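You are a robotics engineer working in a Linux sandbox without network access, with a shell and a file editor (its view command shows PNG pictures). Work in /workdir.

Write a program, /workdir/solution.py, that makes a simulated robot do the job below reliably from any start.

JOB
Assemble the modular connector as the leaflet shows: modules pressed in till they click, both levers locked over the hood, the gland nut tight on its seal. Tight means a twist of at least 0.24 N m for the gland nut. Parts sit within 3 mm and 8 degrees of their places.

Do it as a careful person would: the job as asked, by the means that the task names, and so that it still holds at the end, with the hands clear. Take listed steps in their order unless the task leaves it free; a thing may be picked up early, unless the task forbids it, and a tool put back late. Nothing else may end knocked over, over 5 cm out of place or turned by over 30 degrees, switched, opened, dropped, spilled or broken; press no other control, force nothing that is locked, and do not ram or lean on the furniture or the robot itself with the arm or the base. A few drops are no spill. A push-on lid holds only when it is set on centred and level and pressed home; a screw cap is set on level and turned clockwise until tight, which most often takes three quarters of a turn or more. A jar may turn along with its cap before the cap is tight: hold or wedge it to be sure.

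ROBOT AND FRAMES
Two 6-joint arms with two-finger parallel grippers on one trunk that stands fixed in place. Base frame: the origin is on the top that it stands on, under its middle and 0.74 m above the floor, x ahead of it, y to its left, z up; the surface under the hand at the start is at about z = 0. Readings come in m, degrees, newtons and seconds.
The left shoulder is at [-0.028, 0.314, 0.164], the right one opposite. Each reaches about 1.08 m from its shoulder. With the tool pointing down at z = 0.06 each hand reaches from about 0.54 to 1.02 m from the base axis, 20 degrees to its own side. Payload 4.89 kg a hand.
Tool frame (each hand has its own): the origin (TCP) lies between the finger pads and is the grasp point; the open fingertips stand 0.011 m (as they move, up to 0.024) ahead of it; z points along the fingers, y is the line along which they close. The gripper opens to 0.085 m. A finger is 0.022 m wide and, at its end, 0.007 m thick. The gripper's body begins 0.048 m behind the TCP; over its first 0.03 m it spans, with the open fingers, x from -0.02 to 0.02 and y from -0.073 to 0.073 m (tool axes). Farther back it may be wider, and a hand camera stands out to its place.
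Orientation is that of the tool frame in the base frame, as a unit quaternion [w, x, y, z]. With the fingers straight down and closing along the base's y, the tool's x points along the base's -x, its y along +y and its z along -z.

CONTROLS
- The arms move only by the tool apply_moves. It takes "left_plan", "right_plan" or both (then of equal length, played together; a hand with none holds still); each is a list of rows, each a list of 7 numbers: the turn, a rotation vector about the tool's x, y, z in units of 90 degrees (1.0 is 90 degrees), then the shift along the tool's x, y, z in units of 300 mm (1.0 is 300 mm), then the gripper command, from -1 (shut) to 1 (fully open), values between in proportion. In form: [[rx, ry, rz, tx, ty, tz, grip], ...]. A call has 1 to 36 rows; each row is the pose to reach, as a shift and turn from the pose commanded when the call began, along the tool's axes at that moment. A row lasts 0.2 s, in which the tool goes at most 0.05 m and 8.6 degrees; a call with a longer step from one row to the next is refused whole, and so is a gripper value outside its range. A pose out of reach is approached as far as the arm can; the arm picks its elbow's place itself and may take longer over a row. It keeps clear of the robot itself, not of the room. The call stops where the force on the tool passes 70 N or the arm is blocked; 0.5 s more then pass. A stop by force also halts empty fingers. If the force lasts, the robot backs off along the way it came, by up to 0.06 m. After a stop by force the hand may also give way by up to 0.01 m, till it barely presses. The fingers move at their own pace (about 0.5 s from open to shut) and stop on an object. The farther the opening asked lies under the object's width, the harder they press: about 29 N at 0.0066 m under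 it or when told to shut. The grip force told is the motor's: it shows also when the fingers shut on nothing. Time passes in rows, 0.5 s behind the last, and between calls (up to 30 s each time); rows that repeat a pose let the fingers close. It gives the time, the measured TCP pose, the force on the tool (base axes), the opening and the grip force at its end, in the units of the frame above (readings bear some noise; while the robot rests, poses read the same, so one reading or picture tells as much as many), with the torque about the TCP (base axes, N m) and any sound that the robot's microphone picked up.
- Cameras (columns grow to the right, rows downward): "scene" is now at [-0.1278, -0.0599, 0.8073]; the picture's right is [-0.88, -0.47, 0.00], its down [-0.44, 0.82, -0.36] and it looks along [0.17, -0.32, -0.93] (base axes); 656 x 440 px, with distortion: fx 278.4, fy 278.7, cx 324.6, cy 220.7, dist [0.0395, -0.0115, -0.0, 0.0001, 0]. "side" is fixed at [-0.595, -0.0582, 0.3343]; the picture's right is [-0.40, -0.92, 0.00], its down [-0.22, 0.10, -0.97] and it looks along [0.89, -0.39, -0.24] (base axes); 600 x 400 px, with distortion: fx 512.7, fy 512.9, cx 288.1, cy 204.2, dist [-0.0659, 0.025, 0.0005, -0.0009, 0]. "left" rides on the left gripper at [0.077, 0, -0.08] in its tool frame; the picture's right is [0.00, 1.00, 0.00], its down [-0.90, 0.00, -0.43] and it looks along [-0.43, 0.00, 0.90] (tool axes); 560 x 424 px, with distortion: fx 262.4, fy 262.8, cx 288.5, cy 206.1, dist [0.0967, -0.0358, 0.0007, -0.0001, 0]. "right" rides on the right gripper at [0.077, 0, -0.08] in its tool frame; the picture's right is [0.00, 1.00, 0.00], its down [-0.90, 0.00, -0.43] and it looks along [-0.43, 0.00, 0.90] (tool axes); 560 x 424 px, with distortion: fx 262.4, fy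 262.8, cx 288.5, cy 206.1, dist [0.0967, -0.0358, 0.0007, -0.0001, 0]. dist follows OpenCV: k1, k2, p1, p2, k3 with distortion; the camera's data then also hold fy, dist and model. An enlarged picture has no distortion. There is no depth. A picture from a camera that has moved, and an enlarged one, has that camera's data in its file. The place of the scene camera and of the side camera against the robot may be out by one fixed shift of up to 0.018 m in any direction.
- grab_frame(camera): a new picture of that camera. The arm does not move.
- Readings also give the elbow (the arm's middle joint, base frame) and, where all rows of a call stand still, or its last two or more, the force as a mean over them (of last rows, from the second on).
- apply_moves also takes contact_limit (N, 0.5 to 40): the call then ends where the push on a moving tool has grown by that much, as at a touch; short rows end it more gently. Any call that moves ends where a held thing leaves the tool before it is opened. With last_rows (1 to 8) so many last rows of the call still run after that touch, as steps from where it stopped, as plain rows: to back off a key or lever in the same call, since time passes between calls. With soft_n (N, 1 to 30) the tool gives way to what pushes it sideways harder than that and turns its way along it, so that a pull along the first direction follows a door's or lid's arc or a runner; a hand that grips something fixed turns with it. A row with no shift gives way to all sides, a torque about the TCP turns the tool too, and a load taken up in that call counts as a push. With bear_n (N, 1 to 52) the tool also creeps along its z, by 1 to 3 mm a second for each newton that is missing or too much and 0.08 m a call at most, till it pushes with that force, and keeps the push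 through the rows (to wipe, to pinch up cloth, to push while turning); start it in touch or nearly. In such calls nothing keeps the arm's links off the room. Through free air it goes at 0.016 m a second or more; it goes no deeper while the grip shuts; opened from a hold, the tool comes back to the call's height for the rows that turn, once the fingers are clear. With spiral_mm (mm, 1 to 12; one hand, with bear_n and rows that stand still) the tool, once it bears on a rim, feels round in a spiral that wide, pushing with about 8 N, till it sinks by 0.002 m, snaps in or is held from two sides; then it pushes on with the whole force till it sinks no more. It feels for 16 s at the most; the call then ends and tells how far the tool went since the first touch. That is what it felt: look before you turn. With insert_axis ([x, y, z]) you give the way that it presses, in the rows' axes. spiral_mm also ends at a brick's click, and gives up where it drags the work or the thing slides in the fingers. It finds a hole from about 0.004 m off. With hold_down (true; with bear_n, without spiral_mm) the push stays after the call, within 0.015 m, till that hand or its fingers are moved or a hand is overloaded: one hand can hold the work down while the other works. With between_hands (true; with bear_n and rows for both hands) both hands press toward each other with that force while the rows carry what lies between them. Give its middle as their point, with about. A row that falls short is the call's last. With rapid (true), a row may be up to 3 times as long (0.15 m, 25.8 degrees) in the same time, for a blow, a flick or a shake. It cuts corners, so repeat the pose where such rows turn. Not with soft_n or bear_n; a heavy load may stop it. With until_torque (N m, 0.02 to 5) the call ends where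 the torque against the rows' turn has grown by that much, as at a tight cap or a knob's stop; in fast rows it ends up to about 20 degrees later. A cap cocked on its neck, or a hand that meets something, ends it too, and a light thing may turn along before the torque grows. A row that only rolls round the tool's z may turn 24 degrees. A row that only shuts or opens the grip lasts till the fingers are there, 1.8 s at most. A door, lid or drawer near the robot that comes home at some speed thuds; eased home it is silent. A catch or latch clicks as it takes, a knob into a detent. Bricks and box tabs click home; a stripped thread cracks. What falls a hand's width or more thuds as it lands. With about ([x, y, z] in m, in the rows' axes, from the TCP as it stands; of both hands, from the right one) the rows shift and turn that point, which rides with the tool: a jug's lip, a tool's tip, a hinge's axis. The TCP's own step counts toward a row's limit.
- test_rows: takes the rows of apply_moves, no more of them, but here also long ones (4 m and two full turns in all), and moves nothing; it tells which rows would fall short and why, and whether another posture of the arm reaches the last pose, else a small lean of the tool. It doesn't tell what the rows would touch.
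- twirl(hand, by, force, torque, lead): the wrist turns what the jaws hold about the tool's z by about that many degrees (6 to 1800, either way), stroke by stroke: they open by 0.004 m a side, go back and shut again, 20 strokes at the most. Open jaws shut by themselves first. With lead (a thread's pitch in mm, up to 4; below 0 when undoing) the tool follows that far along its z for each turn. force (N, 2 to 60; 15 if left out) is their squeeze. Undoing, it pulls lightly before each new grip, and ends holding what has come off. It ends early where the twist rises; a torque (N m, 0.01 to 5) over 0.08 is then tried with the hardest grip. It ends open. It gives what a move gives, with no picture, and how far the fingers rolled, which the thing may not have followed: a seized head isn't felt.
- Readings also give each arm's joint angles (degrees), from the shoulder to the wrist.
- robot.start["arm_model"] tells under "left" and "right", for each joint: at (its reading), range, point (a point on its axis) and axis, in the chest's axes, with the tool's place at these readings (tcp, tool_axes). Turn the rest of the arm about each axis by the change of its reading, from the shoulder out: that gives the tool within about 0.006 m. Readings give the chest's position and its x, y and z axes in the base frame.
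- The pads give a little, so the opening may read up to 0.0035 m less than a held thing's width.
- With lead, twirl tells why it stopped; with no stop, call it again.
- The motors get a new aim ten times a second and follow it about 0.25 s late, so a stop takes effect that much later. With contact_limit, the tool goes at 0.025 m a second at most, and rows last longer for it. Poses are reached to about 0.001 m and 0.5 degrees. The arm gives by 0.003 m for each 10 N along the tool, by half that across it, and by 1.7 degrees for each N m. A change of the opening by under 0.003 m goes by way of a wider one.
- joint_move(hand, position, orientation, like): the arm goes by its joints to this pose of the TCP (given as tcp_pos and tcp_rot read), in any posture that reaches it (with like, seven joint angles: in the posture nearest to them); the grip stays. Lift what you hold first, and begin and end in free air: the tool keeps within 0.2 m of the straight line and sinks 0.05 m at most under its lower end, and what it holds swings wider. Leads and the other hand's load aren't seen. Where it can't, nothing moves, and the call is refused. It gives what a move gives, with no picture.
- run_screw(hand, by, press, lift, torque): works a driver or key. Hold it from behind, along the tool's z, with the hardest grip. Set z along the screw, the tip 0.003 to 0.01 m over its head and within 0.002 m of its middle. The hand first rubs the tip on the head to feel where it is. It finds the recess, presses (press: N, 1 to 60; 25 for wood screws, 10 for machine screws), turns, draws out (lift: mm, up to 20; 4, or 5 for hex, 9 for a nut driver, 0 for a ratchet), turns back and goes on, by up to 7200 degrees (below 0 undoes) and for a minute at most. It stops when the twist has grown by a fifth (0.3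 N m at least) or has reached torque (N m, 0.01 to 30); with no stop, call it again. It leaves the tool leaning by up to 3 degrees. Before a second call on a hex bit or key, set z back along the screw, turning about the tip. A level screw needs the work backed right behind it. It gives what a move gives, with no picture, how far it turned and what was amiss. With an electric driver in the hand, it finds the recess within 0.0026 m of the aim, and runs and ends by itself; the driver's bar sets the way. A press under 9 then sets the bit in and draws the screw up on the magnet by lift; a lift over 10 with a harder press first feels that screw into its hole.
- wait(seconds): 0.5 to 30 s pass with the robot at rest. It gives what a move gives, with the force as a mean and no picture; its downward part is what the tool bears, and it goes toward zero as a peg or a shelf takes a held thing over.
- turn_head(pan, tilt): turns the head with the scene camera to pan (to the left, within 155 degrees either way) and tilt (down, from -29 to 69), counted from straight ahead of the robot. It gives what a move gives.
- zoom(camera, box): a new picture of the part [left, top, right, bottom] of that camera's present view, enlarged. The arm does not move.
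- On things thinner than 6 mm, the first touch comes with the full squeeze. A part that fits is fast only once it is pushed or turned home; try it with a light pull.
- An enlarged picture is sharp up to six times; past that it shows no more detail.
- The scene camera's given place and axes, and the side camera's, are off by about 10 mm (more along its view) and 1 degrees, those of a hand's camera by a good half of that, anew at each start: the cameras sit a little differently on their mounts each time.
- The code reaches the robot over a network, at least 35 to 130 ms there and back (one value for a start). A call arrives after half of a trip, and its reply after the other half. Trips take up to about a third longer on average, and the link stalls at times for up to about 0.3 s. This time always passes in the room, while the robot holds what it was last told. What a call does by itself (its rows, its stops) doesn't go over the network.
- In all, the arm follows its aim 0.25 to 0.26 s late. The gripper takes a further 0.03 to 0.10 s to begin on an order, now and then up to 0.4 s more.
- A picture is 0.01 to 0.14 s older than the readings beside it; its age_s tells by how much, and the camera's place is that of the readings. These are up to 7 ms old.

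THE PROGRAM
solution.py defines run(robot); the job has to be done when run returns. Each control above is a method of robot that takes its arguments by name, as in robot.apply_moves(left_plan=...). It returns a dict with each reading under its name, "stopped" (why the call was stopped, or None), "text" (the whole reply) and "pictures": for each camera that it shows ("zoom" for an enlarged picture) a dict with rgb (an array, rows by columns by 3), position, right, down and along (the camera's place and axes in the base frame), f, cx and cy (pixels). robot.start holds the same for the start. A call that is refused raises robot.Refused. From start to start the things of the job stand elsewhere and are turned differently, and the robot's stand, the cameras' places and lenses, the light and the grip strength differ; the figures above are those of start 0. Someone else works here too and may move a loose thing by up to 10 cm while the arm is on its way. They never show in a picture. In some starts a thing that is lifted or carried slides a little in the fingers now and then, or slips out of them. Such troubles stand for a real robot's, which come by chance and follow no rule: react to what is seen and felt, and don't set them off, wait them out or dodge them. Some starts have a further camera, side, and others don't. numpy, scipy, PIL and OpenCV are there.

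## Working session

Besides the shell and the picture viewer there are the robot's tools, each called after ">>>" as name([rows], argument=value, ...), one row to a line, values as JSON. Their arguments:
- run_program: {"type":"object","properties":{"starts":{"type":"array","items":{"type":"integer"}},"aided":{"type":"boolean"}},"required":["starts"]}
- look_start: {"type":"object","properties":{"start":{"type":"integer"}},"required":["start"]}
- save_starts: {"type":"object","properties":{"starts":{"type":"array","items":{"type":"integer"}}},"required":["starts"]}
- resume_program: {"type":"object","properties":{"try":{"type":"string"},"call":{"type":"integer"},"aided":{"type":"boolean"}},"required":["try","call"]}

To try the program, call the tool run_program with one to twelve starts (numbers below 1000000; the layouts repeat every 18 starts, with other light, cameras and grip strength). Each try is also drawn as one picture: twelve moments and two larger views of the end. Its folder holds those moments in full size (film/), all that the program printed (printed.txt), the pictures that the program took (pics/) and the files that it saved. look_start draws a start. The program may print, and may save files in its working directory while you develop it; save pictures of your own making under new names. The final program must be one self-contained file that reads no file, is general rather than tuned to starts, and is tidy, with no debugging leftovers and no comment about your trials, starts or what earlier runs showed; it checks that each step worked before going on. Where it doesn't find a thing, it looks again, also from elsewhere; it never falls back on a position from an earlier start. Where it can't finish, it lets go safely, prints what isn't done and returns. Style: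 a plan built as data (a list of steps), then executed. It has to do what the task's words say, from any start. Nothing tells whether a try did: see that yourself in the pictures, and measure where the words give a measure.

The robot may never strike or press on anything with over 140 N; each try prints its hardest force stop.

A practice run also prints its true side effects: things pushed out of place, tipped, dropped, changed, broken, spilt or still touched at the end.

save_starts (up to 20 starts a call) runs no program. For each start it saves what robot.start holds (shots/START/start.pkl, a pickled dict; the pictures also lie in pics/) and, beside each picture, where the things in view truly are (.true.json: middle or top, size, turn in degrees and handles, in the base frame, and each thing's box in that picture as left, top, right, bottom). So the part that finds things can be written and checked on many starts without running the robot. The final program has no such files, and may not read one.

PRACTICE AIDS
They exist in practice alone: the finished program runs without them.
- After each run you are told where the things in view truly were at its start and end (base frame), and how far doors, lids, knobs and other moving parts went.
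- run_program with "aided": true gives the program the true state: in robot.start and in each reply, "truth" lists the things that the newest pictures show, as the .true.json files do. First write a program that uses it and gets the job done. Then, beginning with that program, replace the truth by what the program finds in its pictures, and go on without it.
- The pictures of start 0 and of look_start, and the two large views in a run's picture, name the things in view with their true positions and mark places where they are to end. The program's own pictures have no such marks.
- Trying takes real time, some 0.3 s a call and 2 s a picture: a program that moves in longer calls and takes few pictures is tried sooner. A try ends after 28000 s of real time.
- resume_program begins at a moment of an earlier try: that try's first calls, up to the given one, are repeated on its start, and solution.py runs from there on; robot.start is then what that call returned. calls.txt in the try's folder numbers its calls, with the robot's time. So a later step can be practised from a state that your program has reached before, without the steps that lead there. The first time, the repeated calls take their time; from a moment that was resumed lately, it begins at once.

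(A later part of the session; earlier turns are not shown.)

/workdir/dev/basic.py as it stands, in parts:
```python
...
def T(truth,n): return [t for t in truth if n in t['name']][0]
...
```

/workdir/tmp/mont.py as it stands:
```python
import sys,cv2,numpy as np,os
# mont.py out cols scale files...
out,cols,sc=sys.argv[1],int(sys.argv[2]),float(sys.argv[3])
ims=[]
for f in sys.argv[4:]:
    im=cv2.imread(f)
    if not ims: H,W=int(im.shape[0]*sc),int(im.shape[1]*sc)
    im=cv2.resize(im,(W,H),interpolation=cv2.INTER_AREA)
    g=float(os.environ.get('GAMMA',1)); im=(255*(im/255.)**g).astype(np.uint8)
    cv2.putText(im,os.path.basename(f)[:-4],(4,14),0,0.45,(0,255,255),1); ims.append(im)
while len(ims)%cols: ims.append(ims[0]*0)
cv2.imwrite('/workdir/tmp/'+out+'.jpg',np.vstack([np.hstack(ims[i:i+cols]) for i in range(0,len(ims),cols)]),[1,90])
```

>>> run_program(starts=[17], aided=true)

```text
start 17: the program ran to its end; ended at 107 s after 86 calls; force stops 0; side effects: none; picture: runs/006_start17/film.png
truly, at the start (base frame, m): connector housing middle [0.164, 0.055, 0.024], turned 97.0 degrees; connector hood middle [0.252, 0.278, 0.037], turned -86.0 degrees; gland seal middle [0.132, 0.291, 0.011], turned 40.0 degrees; grey power module middle [0.343, -0.103, 0.021], turned 72.0 degrees; orange signal module middle [0.316, -0.055, 0.021], turned 131.0 degrees; green data module middle [0.314, 0.151, 0.021], turned 115.0 degrees; blue air module middle [0.273, -0.209, 0.021], turned 88.0 degrees; gland nut middle [0.002, 0.144, 0.011], turned -73.0 degrees; module board middle [0.18, -0.17, 0.009], turned 90.0 degrees
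truly, at the end (base frame, m): connector housing middle [0.164, 0.055, 0.024], turned 97.0 degrees; connector hood middle [0.252, 0.278, 0.037], turned -86.0 degrees; gland seal middle [0.132, 0.291, 0.011], turned 40.0 degrees; grey power module middle [0.343, -0.103, 0.021], turned 72.0 degrees; orange signal module middle [0.316, -0.055, 0.021], turned 131.0 degrees; green data module middle [0.314, 0.151, 0.021], turned 115.0 degrees; blue air module middle [0.273, -0.209, 0.021], turned 88.0 degrees; gland nut middle [0.002, 0.144, 0.011], turned -73.0 degrees; right locking lever middle [0.156, 0.114, 0.026], turned to 50.0 degrees (shut 0.0, open 50.0); left locking lever middle [0.171, -0.004, 0.026], turned to 50.0 degrees (shut 0.0, open 50.0); module board middle [0.18, -0.17, 0.009], turned 90.0 degrees
truly, parts that move: left locking lever turns from 0 (shut) to 50 (open) degrees: 50 at the start, 50 to 50 on the way, 50 at the end; right locking lever turns from 0 (shut) to 50 (open) degrees: 50 at the start, 50 to 50 on the way, 50 at the end
```

```bash
cd /workdir; d=$(ls -d runs/*|tail -1); cat $d/log.txt; GAMMA=0.8 python3 tmp/mont.py a 4 0.8 $d/hood?.png $d/seal[01].png $d/grey0.png $d/mast[012].png $d/fing-0.3.png $d/scene.png $d/side.png $d/hous0.png $d/fing1.png
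```

```text
26.2 right [0.1219, -0.0225, 0.2464] err [ 1.9  0.8 -0.4] F [-0.3, 0.3, 0.3] M [0.02, 0.0, 0.0] w 0.0852 0.0 None {}
29.7 right [0.0811, -0.0654, 0.2141] err [1.7 1.2 1.4] F [0.9, 0.3, -0.5] M [0.01, -0.01, 0.01] w 0.0852 0.0 None {}
32.7 right [0.1501, -0.0023, 0.2075] err [-1.  -2.3 -0.2] F [0.4, 0.0, -0.4] M [0.01, 0.04, 0.01] w 0.0852 0.1 None {}
35.6 right [0.0807, 0.068, 0.2124] err [ 1.3  1.4 -0.3] F [0.0, 0.2, -0.6] M [0.03, 0.03, -0.01] w 0.0852 0.0 None {}
101.1 right [0.2987, 0.1045, 0.1986] err [-0.1  0.2  0.1] F [-0.4, 0.3, 0.2] M [0.02, 0.0, 0.05] w 0.0852 0.0 None {}
103.0 right [0.2987, 0.1045, 0.1985] err [ 0.   0.  -0.1] F [0.3, -0.4, -0.7] M [0.0, 0.03, -0.03] w 0.055 0.1 None {}
104.7 right [0.2987, 0.1045, 0.1985] err [0. 0. 0.] F [0.0, -0.2, 0.3] M [-0.02, -0.04, 0.02] w 0.0299 0.0 None {}
106.5 right [0.2987, 0.1045, 0.1985] err [0. 0. 0.] F [0.1, -0.8, 0.1] M [0.0, 0.04, 0.0] w 0.0 20.2 None {}
```

View /workdir/tmp/a.jpg

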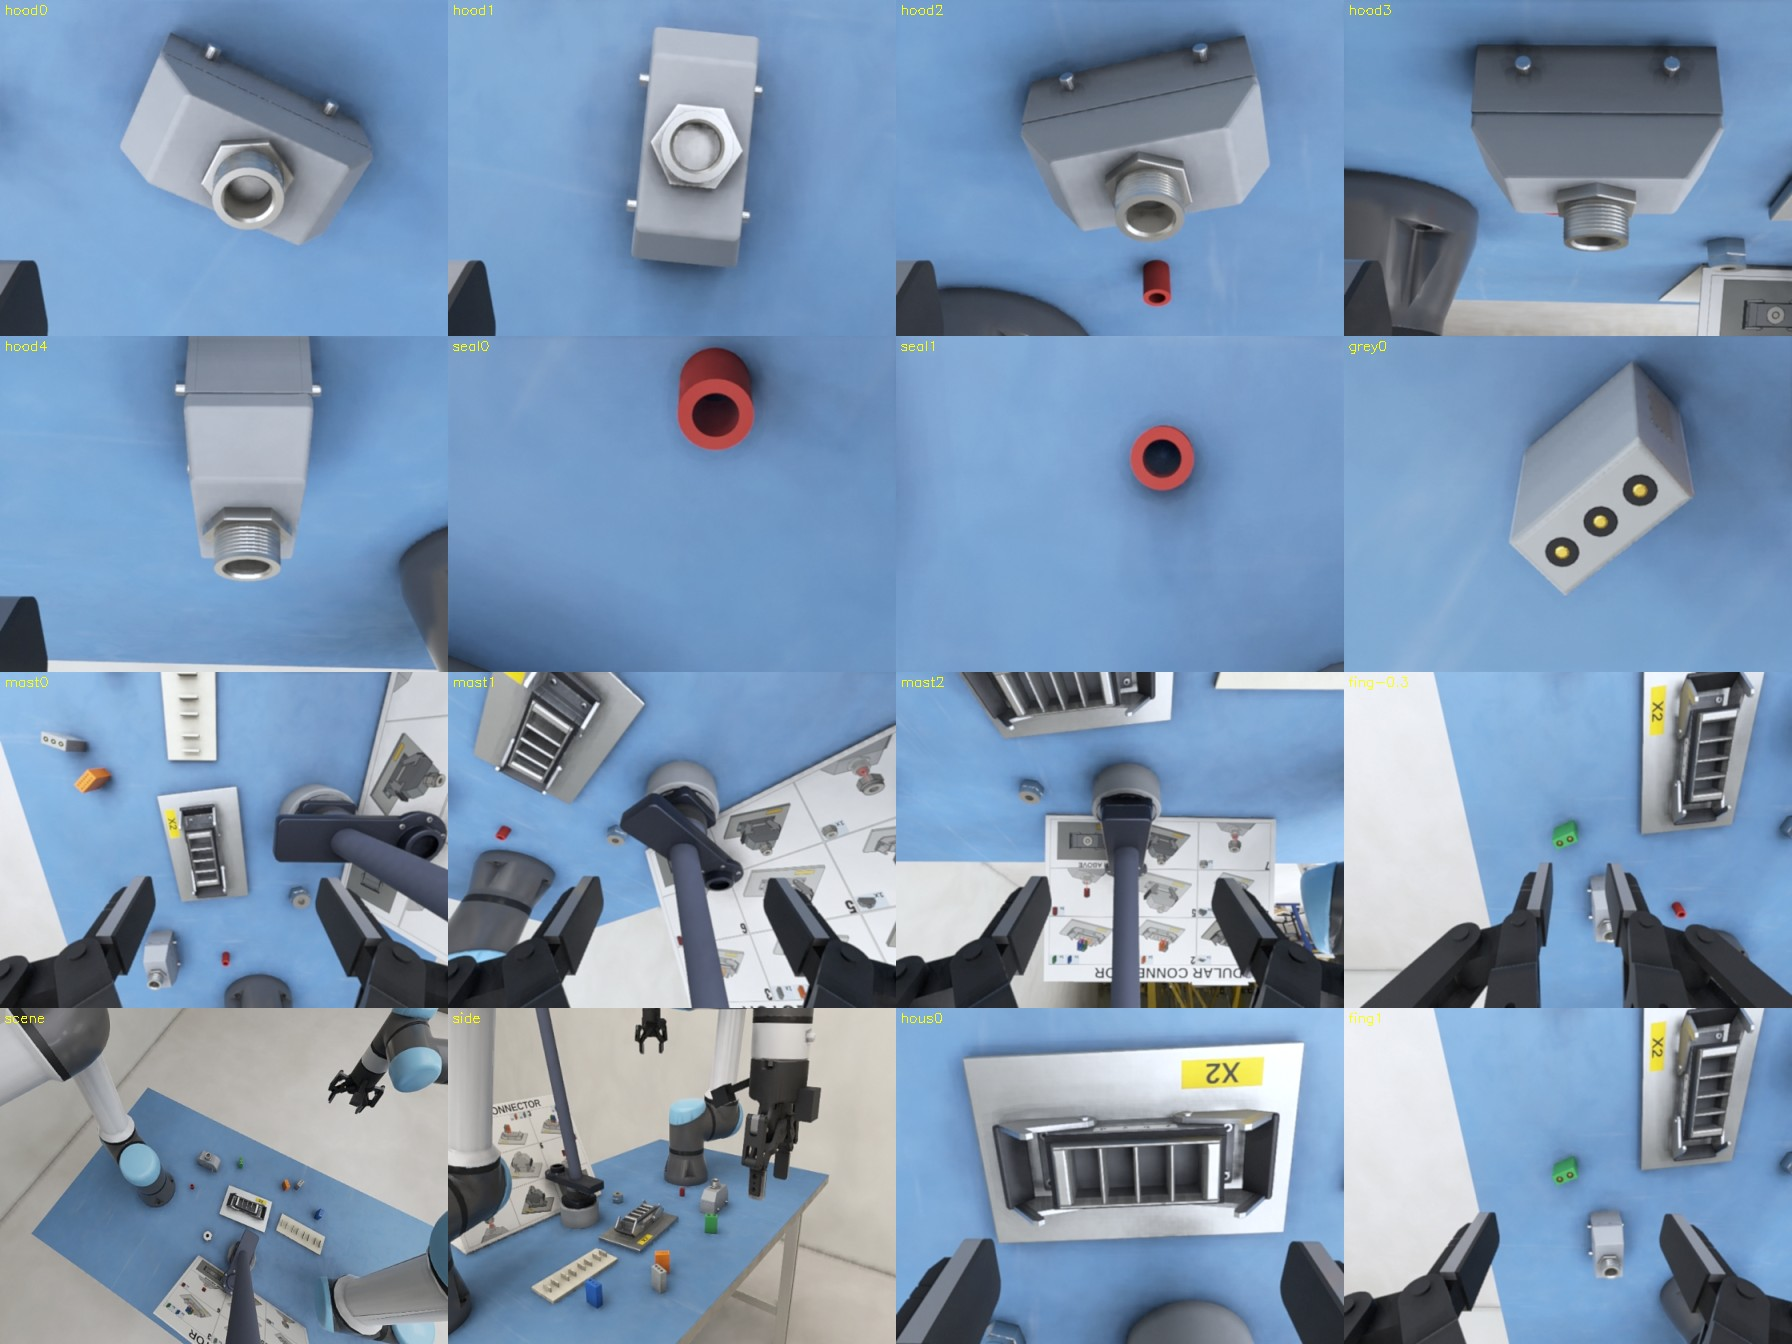

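```bash
cd /workdir && cat > dev/meas.py <<'EOF'
import numpy as np, cv2, pickle, glob
from scipy.spatial.transform import Rotation as Rot
from scipy.optimize import least_squares
from scipy.ndimage import gaussian_filter1d
def rz(d): return Rot.from_euler('z',d,degrees=True).as_matrix()
def load(f):
    p=pickle.load(open(f,'rb')); R=np.array([p['right'],p['down'],p['along']]).T
    u,_,vt=np.linalg.svd(R); p['R']=u@vt; p['im']=np.sqrt(p['rgb'].astype(np.float32))*16; p['name']=f.split('/')[-1][:-4]; return p
def proj(p,P,q):
    w=np.array([q.get(k,0) for k in('wx','wy','wz')]); t=np.array([q.get(k,0) for k in('tx','ty','tz')])/1000
    R=p['R']@Rot.from_rotvec(np.radians(w)).as_matrix(); c=(P-p['position']-p['R']@t)@R
    return c[:,:2]/c[:,2:]*p['f']*(1+q.get('fs',0)/100)*[1,1+q.get('asp',0)/100]+[p['cx'],p['cy']]+q.get('half',0)
def world(L,q): return (np.array(L,float)@rz(q['yaw']).T+[q['x'],q['y'],q.get('z',0)])/1000
def samples(segs,n=12):
    segs=np.array(segs,float); t=np.linspace(0.12,0.88,n)[None,:,None]
    P=segs[:,:1]*(1-t)+segs[:,1:]*t; d=segs[:,1:]-segs[:,:1]; d=d/np.linalg.norm(d,axis=2,keepdims=True)
    return P.reshape(-1,3),(P+0.3*d).reshape(-1,3)
def fit(pics,model,q,free,reaches=(12,8,5,3,3),n=12):
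    for reach in reaches:
        obs=[]
        for p in pics:
            A,B=samples(model(q,p),n); a=proj(p,world(A,q),q); b=proj(p,world(B,q),q)
            t=(b-a)/np.linalg.norm(b-a,axis=1,keepdims=True); nn=t[:,::-1]*[1,-1]
            s=np.arange(-reach-2,reach+2.01,0.25); prof=0
            for o in(-1.5,0,1.5):
                g=(a[:,None]+nn[:,None]*s[None,:,None]+o*t[:,None]).astype(np.float32)
                prof=prof+cv2.remap(p['im'],g[...,0],g[...,1],cv2.INTER_CUBIC,borderMode=cv2.BORDER_REPLICATE)/3
            gr=np.linalg.norm(gaussian_filter1d(prof,2,axis=1,order=1),axis=2)*4
            sc=gr*np.exp(-0.5*(s/reach)**2); sc[:,1:-1]*=(gr[:,1:-1]>=gr[:,2:])&(gr[:,1:-1]>=gr[:,:-2]); sc[:,[0,-1]]=0
            k=sc.argmax(1); H,W=p['im'].shape[:2]
            ok=(sc.max(1)>2.5)&(a[:,0]>3)&(a[:,0]<W-3)&(a[:,1]>3)&(a[:,1]<H-3)
            obs.append((a+nn*s[k][:,None],nn,ok))
        def res(x):
            qq=dict(q,**dict(zip(free,x)))
            return np.concatenate([(((proj(p,world(samples(model(qq,p),n)[0],qq),qq)-e)*nn).sum(1))[ok] for p,(e,nn,ok) in zip(pics,obs)]+[0.02*(x-x0)])
        x0=np.array([q.get(k,0) for k in free],float)
        r=least_squares(res,x0,loss='cauchy',f_scale=reach/6,diff_step=None,max_nfev=15)
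        q=dict(q,**dict(zip(free,r.x)))
    print({k:round(float(q[k]),2) for k in free},'med res',np.median(abs(r.fun)).round(2))
    return q
def draw(pics,model,q,out,cols=3,sc=1):
    ims=[]
    for p in pics:
        im=cv2.resize((255*(p['rgb'][:,:,::-1]/255)**0.7).astype(np.uint8),None,fx=sc,fy=sc)
        for s in model(q,p):
            u=((proj(p,world(s,q),q)+0.5)*sc-0.5)*16; cv2.line(im,tuple(u[0].astype(int)),tuple(u[1].astype(int)),(0,0,255),1,cv2.LINE_AA,4)
        ims.append(cv2.resize(im,(int(560*sc),int(420*sc))))
    while len(ims)%cols: ims.append(ims[0]*0)
    cv2.imwrite('/workdir/tmp/'+out+'.jpg',np.vstack([np.hstack(ims[i:i+cols]) for i in range(0,len(ims),cols)]))
def rect(x0,x1,y0,y1,z):
    c=[(x0,y0,z),(x1,y0,z),(x1,y1,z),(x0,y1,z)]; return [(c[i],c[(i+1)%4]) for i in range(4)]
def circ(r,z,n=36):
    r=r/np.cos(np.pi/n*0.8); c=[(r*np.cos(a),r*np.sin(a),z) for a in np.arange(n)*2*np.pi/n]; return [(c[i],c[(i+1)%n]) for i in range(n)]
EOF
cat > tmp/m1.py <<'EOF'
import sys; sys.path.insert(0,'dev')
from meas import *
def m(q,p): return rect(-q['a'],q['a'],-q['b'],q['b'],q['h'])+rect(q['l0'],q['l1'],q['m0'],q['m1'],q['lh'])
for d,q in [('runs/004_start12',dict(x=159,y=55,yaw=93)),('runs/006_start17',dict(x=164,y=55,yaw=97))]:
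    pics=[load(f) for f in sorted(glob.glob(d+'/hous?.pkl'))]
    for p in pics[:3]:
        r=p['read']; qq=r['right_tcp_rot']; R=Rot.from_quat(qq[1:]+qq[:1]).as_matrix()
        print(p['f'],p['cx'],p['cy'],p['rgb'].shape,np.round(p['box'],1),(R.T@(p['position']-r['right_tcp_pos'])).round(4),(R.T@p['along']).round(4))
    q.update(a=95,b=60,h=8,l0=-73,l1=-27,m0=-54,m1=-38,lh=8)
    q=fit(pics,lambda q,p:m(q,p)[:4],q,['wx','wy','wz','tx','ty','tz'],(25,15,8))
    q=fit(pics,m,q,['l0','l1','m0','m1'],(10,8))
    q=fit(pics,m,q,['wx','wy','wz','tx','ty','tz','x','y','yaw','l0','l1','m0','m1','h','lh','a','b'])
    q2=fit(pics,m,q,['wx','wy','wz','tx','ty','tz','x','y','yaw','l0','l1','m0','m1','h','lh','a','b','fs','asp','half'],(3,3))
    pickle.dump(q,open(d+'/cal.pk','wb'))
EOF
python3 tmp/m1.py
```

```text
348.7 280.5 210.3 (420, 560, 3) [ 72.6  42.9 503.4 369.1] [ 0.0774 -0.0001 -0.0807] [-0.4304 -0.0012  0.9026]
786.0 281.3 210.4 (420, 560, 3) [194.7 135.3 381.3 276.7] [ 0.0776 -0.0003 -0.0808] [-4.303e-01 -8.000e-04  9.027e-01]
476.8 280.7 210.3 (420, 560, 3) [132.4  88.2 443.6 323.8] [ 0.0769 -0.0003 -0.0809] [-4.292e-01  1.000e-04  9.032e-01]
{'wx': -0.68, 'wy': 0.23, 'wz': -0.63, 'tx': 3.03, 'ty': -5.61, 'tz': -7.13} med res 0.54
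{'l0': -73.48, 'l1': -27.34, 'm0': -52.53, 'm1': -38.84} med res 0.75
{'wx': 0.1, 'wy': 0.18, 'wz': -0.86, 'tx': 3.23, 'ty': -1.1, 'tz': -5.52, 'x': 158.8, 'y': 55.25, 'yaw': 93.16, 'l0': -72.09, 'l1': -27.08, 'm0': -52.21, 'm1': -37.0, 'h': 10.39, 'lh': 12.05, 'a': 93.68, 'b': 58.9} med res 0.25
{'wx': 0.1, 'wy': 0.09, 'wz': -0.74, 'tx': 3.05, 'ty': -1.69, 'tz': -7.48, 'x': 158.78, 'y': 55.31, 'yaw': 93.02, 'l0': -72.51, 'l1': -27.29, 'm0': -52.58, 'm1': -37.3, 'h': 9.87, 'lh': 11.56, 'a': 94.33, 'b': 59.31, 'fs': 0.34, 'asp': 0.1, 'half': -0.85} med res 0.25
476.8 294.1 200.0 (420, 560, 3) [124.4  94.2 435.6 329.8] [ 0.0771 -0.     -0.0809] [-4.304e-01 -4.000e-04  9.026e-01]
400.1 291.7 201.6 (420, 560, 3) [ 93.3  70.7 466.7 353.3] [ 0.077   0.0002 -0.0811] [-0.4311 -0.0014  0.9024]
425.6 292.5 201.1 (420, 560, 3) [105.   79.5 455.  344.5] [ 0.0772  0.0001 -0.081 ] [-4.309e-01  4.000e-04  9.023e-01]
{'wx': -0.85, 'wy': -0.05, 'wz': -0.16, 'tx': -2.31, 'ty': -1.63, 'tz': 2.19} med res 0.37
{'l0': -73.31, 'l1': -27.54, 'm0': -52.81, 'm1': -37.54} med res 0.25
{'wx': -0.33, 'wy': 0.81, 'wz': -3.09, 'tx': -5.82, 'ty': 2.27, 'tz': 0.02, 'x': 163.36, 'y': 55.78, 'yaw': 99.96, 'l0': -73.31, 'l1': -27.69, 'm0': -53.08, 'm1': -37.63, 'h': 10.67, 'lh': 11.53, 'a': 95.14, 'b': 59.75} med res 0.03
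{'wx': -0.24, 'wy': 0.13, 'wz': -1.17, 'tx': -5.24, 'ty': -1.01, 'tz': 4.53, 'x': 163.15, 'y': 55.59, 'yaw': 98.01, 'l0': -73.77, 'l1': -27.83, 'm0': -53.43, 'm1': -37.86, 'h': 5.66, 'lh': 6.69, 'a': 95.82, 'b': 60.17, 'fs': -0.66, 'asp': 0.32, 'half': -4.04} med res 0.04
```

```bash
cd /workdir && cat > tmp/m2.py <<'EOF'
import sys; sys.path.insert(0,'dev')
from meas import *
np.set_printoptions(suppress=True,linewidth=200)
C=np.array([[0,1,0],[-0.9029,0,-0.43],[-0.43,0,0.9029]]).T
import os
for d in ['runs/006_start17']:
    for f in sorted(glob.glob(d+'/*.pkl'),key=lambda f:pickle.load(open(f,'rb'))['read']['t']):
        p=load(f)
        if p['cam']!='right': continue
        r=p['read']; qq=r['right_tcp_rot']; R=Rot.from_quat(qq[1:]+qq[:1]).as_matrix()
        print(p['name'],(1000*R.T@(p['position']-r['right_tcp_pos'])).round(1),np.degrees(Rot.from_matrix(R.T@p['R']@C.T).as_rotvec()).round(2),(1000*(p['position']-r['right_tcp_pos']-R@[.077,0,-.08])).round(1),r['right_joint angles'],r['chest position'])
def m(q,p): return rect(-q['a'],q['a'],-q['b'],q['b'],q['h'])+rect(q['l0'],q['l1'],q['m0'],q['m1'],q['lh'])
d='runs/004_start12'; q=pickle.load(open(d+'/cal.pk','rb'))
pics=[load(f) for f in sorted(glob.glob(d+'/hous?.pkl'))]
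draw([pics[1],pics[3]],m,q,'a',2,1.7)
EOF
python3 tmp/m2.py
```

```text
hous0 [ 77.1  -0.  -80.9] [ 0.02 -0.02  0.02] [0.  0.  0.9] [63.4, 4.1, 0.0, 117.7, 124.4, 94.4, -120.8] [-0.0002, -0.0001, 0.1641]
hous1 [ 77.    0.2 -81.1] [ 0.06 -0.07  0.07] [-0.3  0.1  1.1] [69.3, 9.5, 0.0, 106.6, 108.0, 103.1, -56.8] [-0.0002, -0.0001, 0.1641]
hous2 [ 77.2   0.1 -81. ] [ 0.02 -0.06 -0.09] [-0.   0.2  1. ] [59.7, 10.0, 0.0, 102.7, 97.8, 86.5, 12.6] [-0.0002, -0.0001, 0.1641]
mast0 [ 76.6   0.2 -81.1] [ 0.01 -0.07 -0.04] [-0.2  0.5  1.1] [63.3, -10.6, 0.0, 113.3, 97.8, 92.6, -26.5] [-0.0002, -0.0001, 0.1641]
mast1 [ 76.4  -0.1 -81. ] [ 0.08 -0.02 -0.1 ] [-0.   0.1  1.1] [45.2, -28.6, 0.0, 133.2, 102.2, 65.5, -95.3] [-0.0002, -0.0001, 0.1641]
mast2 [ 76.    0.1 -80.8] [0.01 0.06 0.01] [-0.3 -0.1  1.3] [45.0, 0.0, 0.0, 110.7, 84.5, 66.3, -140.4] [-0.0002, -0.0001, 0.1641]
mast3 [ 76.3  -0.2 -81.1] [ 0.03  0.05 -0.03] [-0.2  0.1  1.3] [66.1, 10.6, 0.0, 96.0, 83.9, 79.3, -156.2] [-0.0002, -0.0001, 0.1641]
hood0 [ 77.2   0.3 -81. ] [-0.02 -0.13  0.02] [-0.3  0.2  1. ] [65.0, 31.6, 0.0, 76.3, 107.7, 89.8, 35.0] [-0.0002, -0.0001, 0.1641]
hood1 [ 77.4   0.1 -80.9] [ 0.   -0.19 -0.01] [-0.1  0.   1. ] [69.5, 57.8, 0.0, 28.0, 63.1, 102.4, -27.7] [-0.0002, -0.0001, 0.1641]
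hood2 [ 76.3  -0.2 -80.9] [-0.01  0.07 -0.1 ] [-0.4  0.3  1. ] [55.5, 37.1, 0.0, 68.1, 98.8, 76.9, -115.2] [-0.0002, -0.0001, 0.1641]
hood3 [ 76.4  -0.2 -80.2] [ 0.07  0.01 -0.05] [-0.4  0.2  0.6] [49.1, 57.3, 0.0, 38.1, 64.8, 63.2, -142.7] [-0.0002, -0.0001, 0.1641]
hood4 [ 75.8   0.1 -81. ] [-0.09  0.12 -0.06] [-0.1  0.4  1.5] [51.3, 18.7, 0.0, 117.1, 162.3, 67.4, -37.4] [-0.0002, -0.0001, 0.1641]
seal0 [ 77.    0.3 -80.7] [-0.08 -0.08  0.02] [-0.2  0.3  0.7] [73.7, 33.0, 0.0, 76.7, 109.2, 89.5, 43.6] [-0.0002, -0.0001, 0.1641]
seal1 [ 77.3   0.1 -81.1] [-0.08 -0.03 -0.09] [-0.1  0.2  1.1] [76.7, 51.7, 0.0, 35.9, 66.8, 96.5, -11.0] [-0.0002, -0.0001, 0.1641]
seal2 [ 76.5   0.1 -81.3] [ 0.11 -0.02 -0.09] [-0.2 -0.1  1.4] [65.8, 35.5, 0.0, 79.0, 110.7, 75.9, -104.6] [-0.0002, -0.0001, 0.1641]
grey0 [ 77.1   0.8 -81. ] [ 0.02 -0.12  0.02] [-0.5  0.7  1. ] [30.3, -3.3, 0.0, 128.0, 124.1, 90.0, 0.3] [-0.0002, -0.0001, 0.1641]
grey1 [ 77.2   0.3 -81.2] [ 0.04 -0.19 -0.05] [-0.3  0.3  1.2] [45.4, 11.5, 0.0, 112.6, 108.3, 110.2, -51.5] [-0.0002, -0.0001, 0.1641]
grey2 [ 76.4  -0.  -81. ] [ 0.03 -0.01 -0.06] [-0.3  0.1  1.1] [22.4, 5.2, 0.0, 117.8, 110.3, 82.3, -148.7] [-0.0002, -0.0001, 0.1641]
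fing1 [ 76.9  -0.  -81. ] [ 0.02 -0.08 -0.05] [0.  0.1 1. ] [52.1, 12.7, 0.0, 98.0, 110.8, 90.1, -37.7] [-0.0002, -0.0001, 0.1641]
fing0.3 [ 76.9   0.1 -81. ] [ 0.02 -0.08 -0.06] [-0.1  0.1  1. ] [52.1, 12.7, 0.0, 98.0, 110.8, 90.1, -37.7] [-0.0002, -0.0001, 0.1641]
fing-0.3 [ 76.9   0.1 -81. ] [ 0.02 -0.08 -0.06] [-0.1  0.1  1. ] [52.1, 12.7, 0.0, 98.0, 110.8, 90.1, -37.7] [-0.0002, -0.0001, 0.1641]
fing-1 [ 76.8   0.1 -80.9] [ 0.02 -0.08 -0.06] [-0.1  0.2  0.9] [52.1, 12.7, 0.0, 98.0, 110.8, 90.1, -37.7] [-0.0002, -0.0001, 0.1641]
```

View /workdir/tmp/a.jpg

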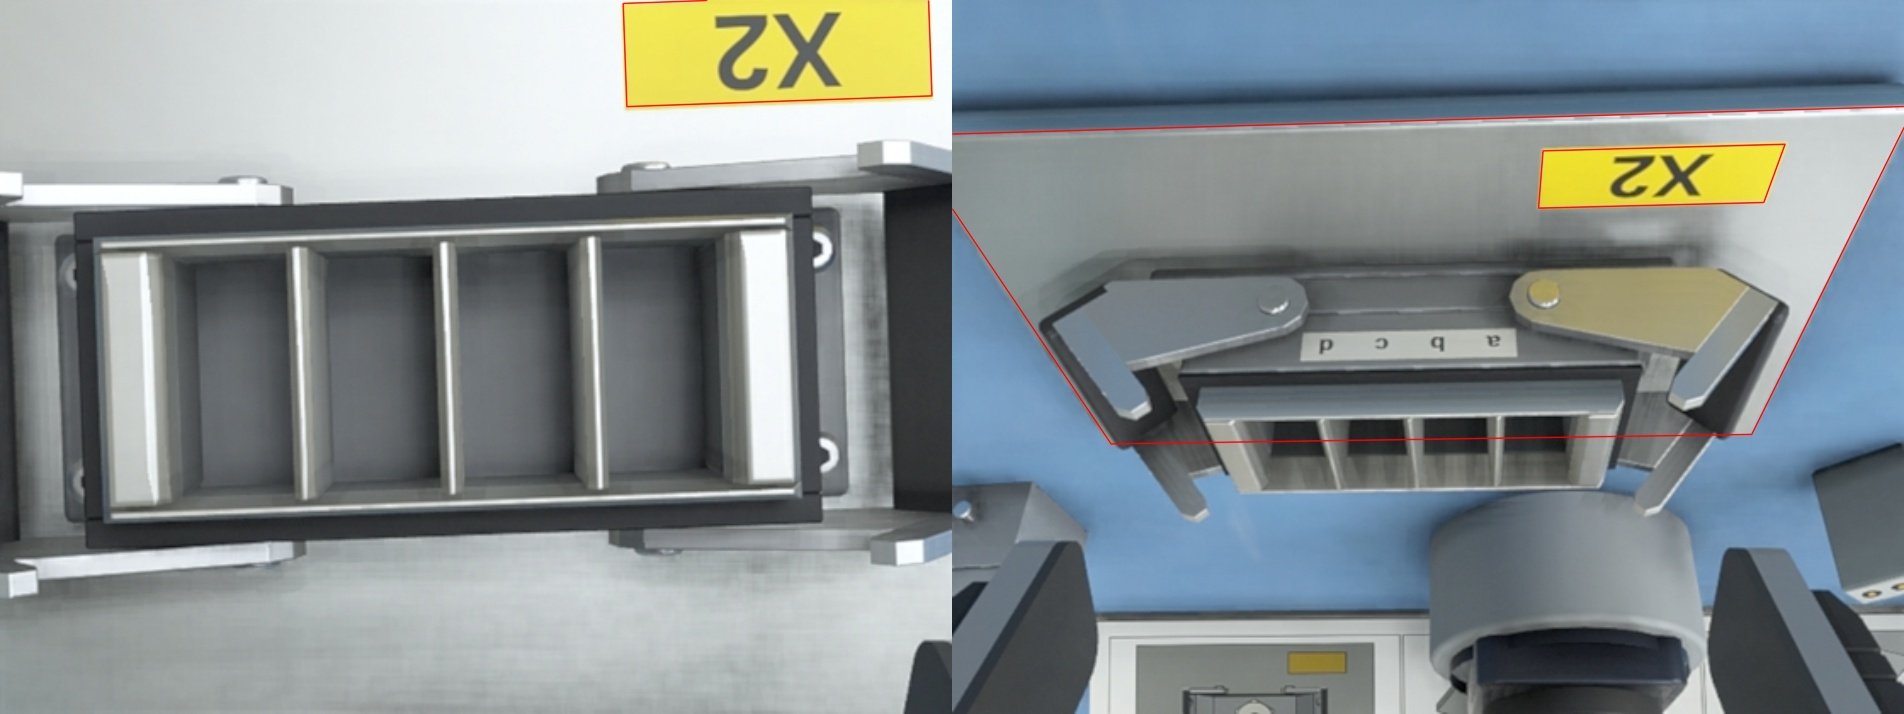

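```bash
cd /workdir && cat > tmp/m3.py <<'EOF'
import sys; sys.path.insert(0,'dev')
from meas import *
C=np.array([[0,1,0],[-0.9029,0,-0.43],[-0.43,0,0.9029]]).T
def m(q,p): return rect(-q['a'],q['a'],-q['b'],q['b'],q['h'])+rect(q['l0'],q['l1'],q['m0'],q['m1'],q['lh'])+rect(-q['ga'],q['ga'],-q['gb'],q['gb'],q['gh'])
d='runs/004_start12'; q0=pickle.load(open(d+'/cal.pk','rb')); q0.update(ga=47,gb=21.5,gh=36)
for mode in['given','tcp']:
    pics=[load(f) for f in sorted(glob.glob(d+'/hous?.pkl'))]
    if mode=='tcp':
        for p in pics:
            r=p['read']; qq=r['right_tcp_rot']; R=Rot.from_quat(qq[1:]+qq[:1]).as_matrix(); p['R']=R@C; p['position']=r['right_tcp_pos']+R@[.077,0,-.08]
    q=fit(pics,m,q0,['ga','gb','gh'],(5,4,3))
    q=fit(pics,m,q,['wx','wy','wz','tx','ty','tz','x','y','yaw','l0','l1','m0','m1','h','lh','a','b','ga','gb','gh'],(5,3,3))
    print('label only')
    q1=fit(pics,lambda q,p:m(q,p)[4:8],q,['wx','wy','wz','tx','ty','tz','yaw','l0','l1','m0','m1','lh'],(4,3))
    print('per view shift')
    for p in pics: fit([p],m,q,['x','y','z','yaw'],(3,))
EOF
python3 tmp/m3.py
```

```text
{'ga': 47.21, 'gb': 21.57, 'gh': 38.14} med res 0.25
{'wx': -0.05, 'wy': 0.26, 'wz': -0.77, 'tx': 2.83, 'ty': -1.75, 'tz': -5.39, 'x': 158.81, 'y': 55.3, 'yaw': 93.09, 'l0': -72.05, 'l1': -27.11, 'm0': -52.24, 'm1': -37.01, 'h': 10.22, 'lh': 11.82, 'a': 93.71, 'b': 58.95, 'ga': 46.55, 'gb': 21.27, 'gh': 40.41} med res 0.26
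label only
{'wx': -0.56, 'wy': 0.02, 'wz': -1.14, 'tx': 3.83, 'ty': -3.89, 'tz': -3.07, 'yaw': 93.36, 'l0': -71.31, 'l1': -26.82, 'm0': -51.86, 'm1': -36.72, 'lh': 11.32} med res 0.23
per view shift
{'x': 158.93, 'y': 55.32, 'z': -0.1, 'yaw': 93.1} med res 0.18
{'x': 158.73, 'y': 55.34, 'z': -0.12, 'yaw': 92.92} med res 0.27
{'x': 158.76, 'y': 55.21, 'z': -0.08, 'yaw': 93.15} med res 0.21
{'x': 158.34, 'y': 54.93, 'z': -0.66, 'yaw': 93.12} med res 0.31
{'x': 158.8, 'y': 55.52, 'z': 0.06, 'yaw': 92.98} med res 0.3
{'x': 158.8, 'y': 55.2, 'z': 0.09, 'yaw': 93.07} med res 0.24
{'x': 158.7, 'y': 55.34, 'z': 0.22, 'yaw': 93.02} med res 0.39
{'x': 158.85, 'y': 55.2, 'z': 0.15, 'yaw': 93.14} med res 0.21
{'ga': 46.92, 'gb': 21.19, 'gh': 39.73} med res 0.51
{'wx': -0.15, 'wy': 0.22, 'wz': -0.72, 'tx': 3.06, 'ty': -2.11, 'tz': -6.4, 'x': 158.72, 'y': 54.88, 'yaw': 92.99, 'l0': -72.36, 'l1': -27.06, 'm0': -52.46, 'm1': -37.1, 'h': 9.31, 'lh': 10.93, 'a': 94.12, 'b': 59.22, 'ga': 46.79, 'gb': 21.36, 'gh': 39.57} med res 0.26
label only
{'wx': -0.5, 'wy': -0.1, 'wz': -1.01, 'tx': 4.45, 'ty': -3.67, 'tz': -5.03, 'yaw': 93.17, 'l0': -72.07, 'l1': -27.13, 'm0': -52.28, 'm1': -37.06, 'lh': 10.44} med res 0.23
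per view shift
{'x': 158.91, 'y': 54.89, 'z': -0.03, 'yaw': 92.85} med res 0.16
{'x': 158.66, 'y': 54.87, 'z': -0.07, 'yaw': 92.88} med res 0.28
{'x': 158.68, 'y': 54.88, 'z': 0.05, 'yaw': 93.03} med res 0.29
{'x': 158.86, 'y': 54.93, 'z': 0.1, 'yaw': 93.08} med res 0.46
{'x': 158.85, 'y': 54.91, 'z': 0.15, 'yaw': 92.99} med res 0.29
{'x': 158.73, 'y': 54.91, 'z': -0.15, 'yaw': 93.01} med res 0.22
{'x': 158.64, 'y': 54.91, 'z': 0.25, 'yaw': 92.97} med res 0.33
{'x': 158.65, 'y': 54.69, 'z': 0.12, 'yaw': 93.06} med res 0.27
```

```bash
cd /workdir && cat >> dev/meas.py <<'EOF'
C=np.array([[0,1,0],[-0.9029,0,-0.43],[-0.43,0,0.9029]]).T
def loadt(f):
    p=load(f); r=p['read']; h=p['cam']; qq=r[h+'_tcp_rot']; R=Rot.from_quat(qq[1:]+qq[:1]).as_matrix(); p['R']=R@C; p['position']=r[h+'_tcp_pos']+R@[.077,0,-.08]; return p
def ortho(p,q,o,u,v,ur,vr,k=6,grid=10):
    a,b=np.meshgrid(np.arange(ur[0]*k,ur[1]*k)/k,np.arange(vr[1]*k,vr[0]*k,-1)/k)
    P=np.array(o)+a[...,None]*np.array(u)+b[...,None]*np.array(v)
    g=proj(p,world(P.reshape(-1,3),q),q).reshape(*a.shape,2).astype(np.float32)
    im=cv2.remap((255*(p['rgb'][:,:,::-1]/255)**0.7).astype(np.uint8),g[...,0],g[...,1],cv2.INTER_CUBIC)
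    for x in range(-(-ur[0]//grid)*grid,ur[1],grid):
        cv2.putText(im,str(x),(int((x-ur[0])*k)-8,10),0,0.35,(0,0,255))
        for y in range(-(-vr[0]//grid)*grid,vr[1],grid):
            cv2.drawMarker(im,(int((x-ur[0])*k),int((vr[1]-y)*k)),(0,0,255),0,5)
            cv2.putText(im,str(y),(0,int((vr[1]-y)*k)+3),0,0.35,(0,0,255))
    return im
def stack(out,ims):
    W=max(i.shape[1] for i in ims); cv2.imwrite('/workdir/tmp/'+out+'.jpg',np.vstack([np.pad(i,((0,0),(0,W-i.shape[1]),(0,0))) for i in ims]),[1,92])
EOF
cat > tmp/m4.py <<'EOF'
import sys; sys.path.insert(0,'dev')
from meas import *
def m(q,p): return rect(-q['a'],q['a'],-q['b'],q['b'],q['h'])+rect(q['l0'],q['l1'],q['m0'],q['m1'],q['lh'])+rect(-q['ga'],q['ga'],-q['gb'],q['gb'],q['gh'])
CAM=['wx','wy','wz','tx','ty','tz']
d='runs/004_start12'; q=pickle.load(open(d+'/cal.pk','rb')); q.update(ga=47,gb=21.5,gh=39,lh=10.2,half=-0.5)
pics=[loadt(f) for f in sorted(glob.glob(d+'/hous?.pkl'))]
q=fit(pics,m,q,CAM+['x','y','yaw','l0','l1','m0','m1','h','a','b','ga','gb','gh'],(8,5,3,3))
pickle.dump(q,open(d+'/cal2.pk','wb'))
X,Y,Z=np.eye(3)
stack('a',[ortho(pics[1],q,[0,0,47],X,Y,(-55,55),(-24,24),12,5),ortho(pics[3],q,[0,-27,0],X,Z,(-85,85),(5,55),8,10)])
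def ring(q,p): return circ(q['r'],q['zt'])+circ(q['ri'],q['zt'])
pn=[loadt(f) for f in sorted(glob.glob(d+'/nut?.pkl'))]
qn=fit(pn,ring,dict(q,x=270,y=-9,yaw=17,r=14.5,ri=6.2,zt=22.5),['x','y','r','ri','zt'],n=3)
d='runs/006_start17'; 
pics=[loadt(f) for f in sorted(glob.glob(d+'/hous?.pkl'))]
q=dict(q,x=164,y=55,yaw=97.3,wx=-.85,wy=0,wz=0,tx=-2.3,ty=-1.6,tz=1.2)
q=fit(pics,m,q,CAM+['x','y'],(8,5,3,3))
pickle.dump(q,open(d+'/cal2.pk','wb'))
pn=[loadt(f) for f in sorted(glob.glob(d+'/seal?.pkl'))]
qn=fit(pn,ring,dict(q,x=132,y=291,yaw=0,r=8,ri=5,zt=21),['x','y','r','ri','zt'],n=3)
pn=[loadt(f) for f in sorted(glob.glob(d+'/hood?.pkl'))]
qn=fit(pn,ring,dict(q,x=252,y=278,yaw=-86,r=11.5,ri=8.7,zt=74),['x','y','r','ri','zt'],(6,4,3),n=3)
stack('b',[np.hstack([ortho(pn[3],qn,[0,21.5,0],X,Z,(-55,55),(-5,65),6),ortho(pn[3],qn,[0,0,0],X,Z,(-25,25),(10,80),6,5),ortho(pn[1],qn,[0,0,74],X,Y,(-18,18),(-14,14),15,5)]),ortho(pn[0],qn,[0,0,56],X,Y,(-55,55),(-30,30),6),ortho(pn[2],qn,[0,0,56],X,Y,(-55,55),(-30,30),6)])
EOF
python3 tmp/m4.py
```

```text
{'wx': -0.04, 'wy': 0.12, 'wz': -0.76, 'tx': 3.17, 'ty': -1.97, 'tz': -7.46, 'x': 158.74, 'y': 54.94, 'yaw': 93.02, 'l0': -72.95, 'l1': -27.3, 'm0': -52.63, 'm1': -37.31, 'h': 9.17, 'a': 94.61, 'b': 59.49, 'ga': 47.05, 'gb': 21.46, 'gh': 39.67} med res 0.25
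{'x': 269.67, 'y': -8.83, 'r': 14.62, 'ri': 6.4, 'zt': 22.75} med res 0.51
{'wx': -0.35, 'wy': 0.08, 'wz': -0.51, 'tx': -3.06, 'ty': 1.58, 'tz': 1.67, 'x': 163.49, 'y': 55.16} med res 0.25
{'x': 131.58, 'y': 291.34, 'r': 8.04, 'ri': 4.87, 'zt': 21.05} med res 0.72
{'x': 251.75, 'y': 277.62, 'r': 12.23, 'ri': 8.5, 'zt': 73.97} med res 1.11
```

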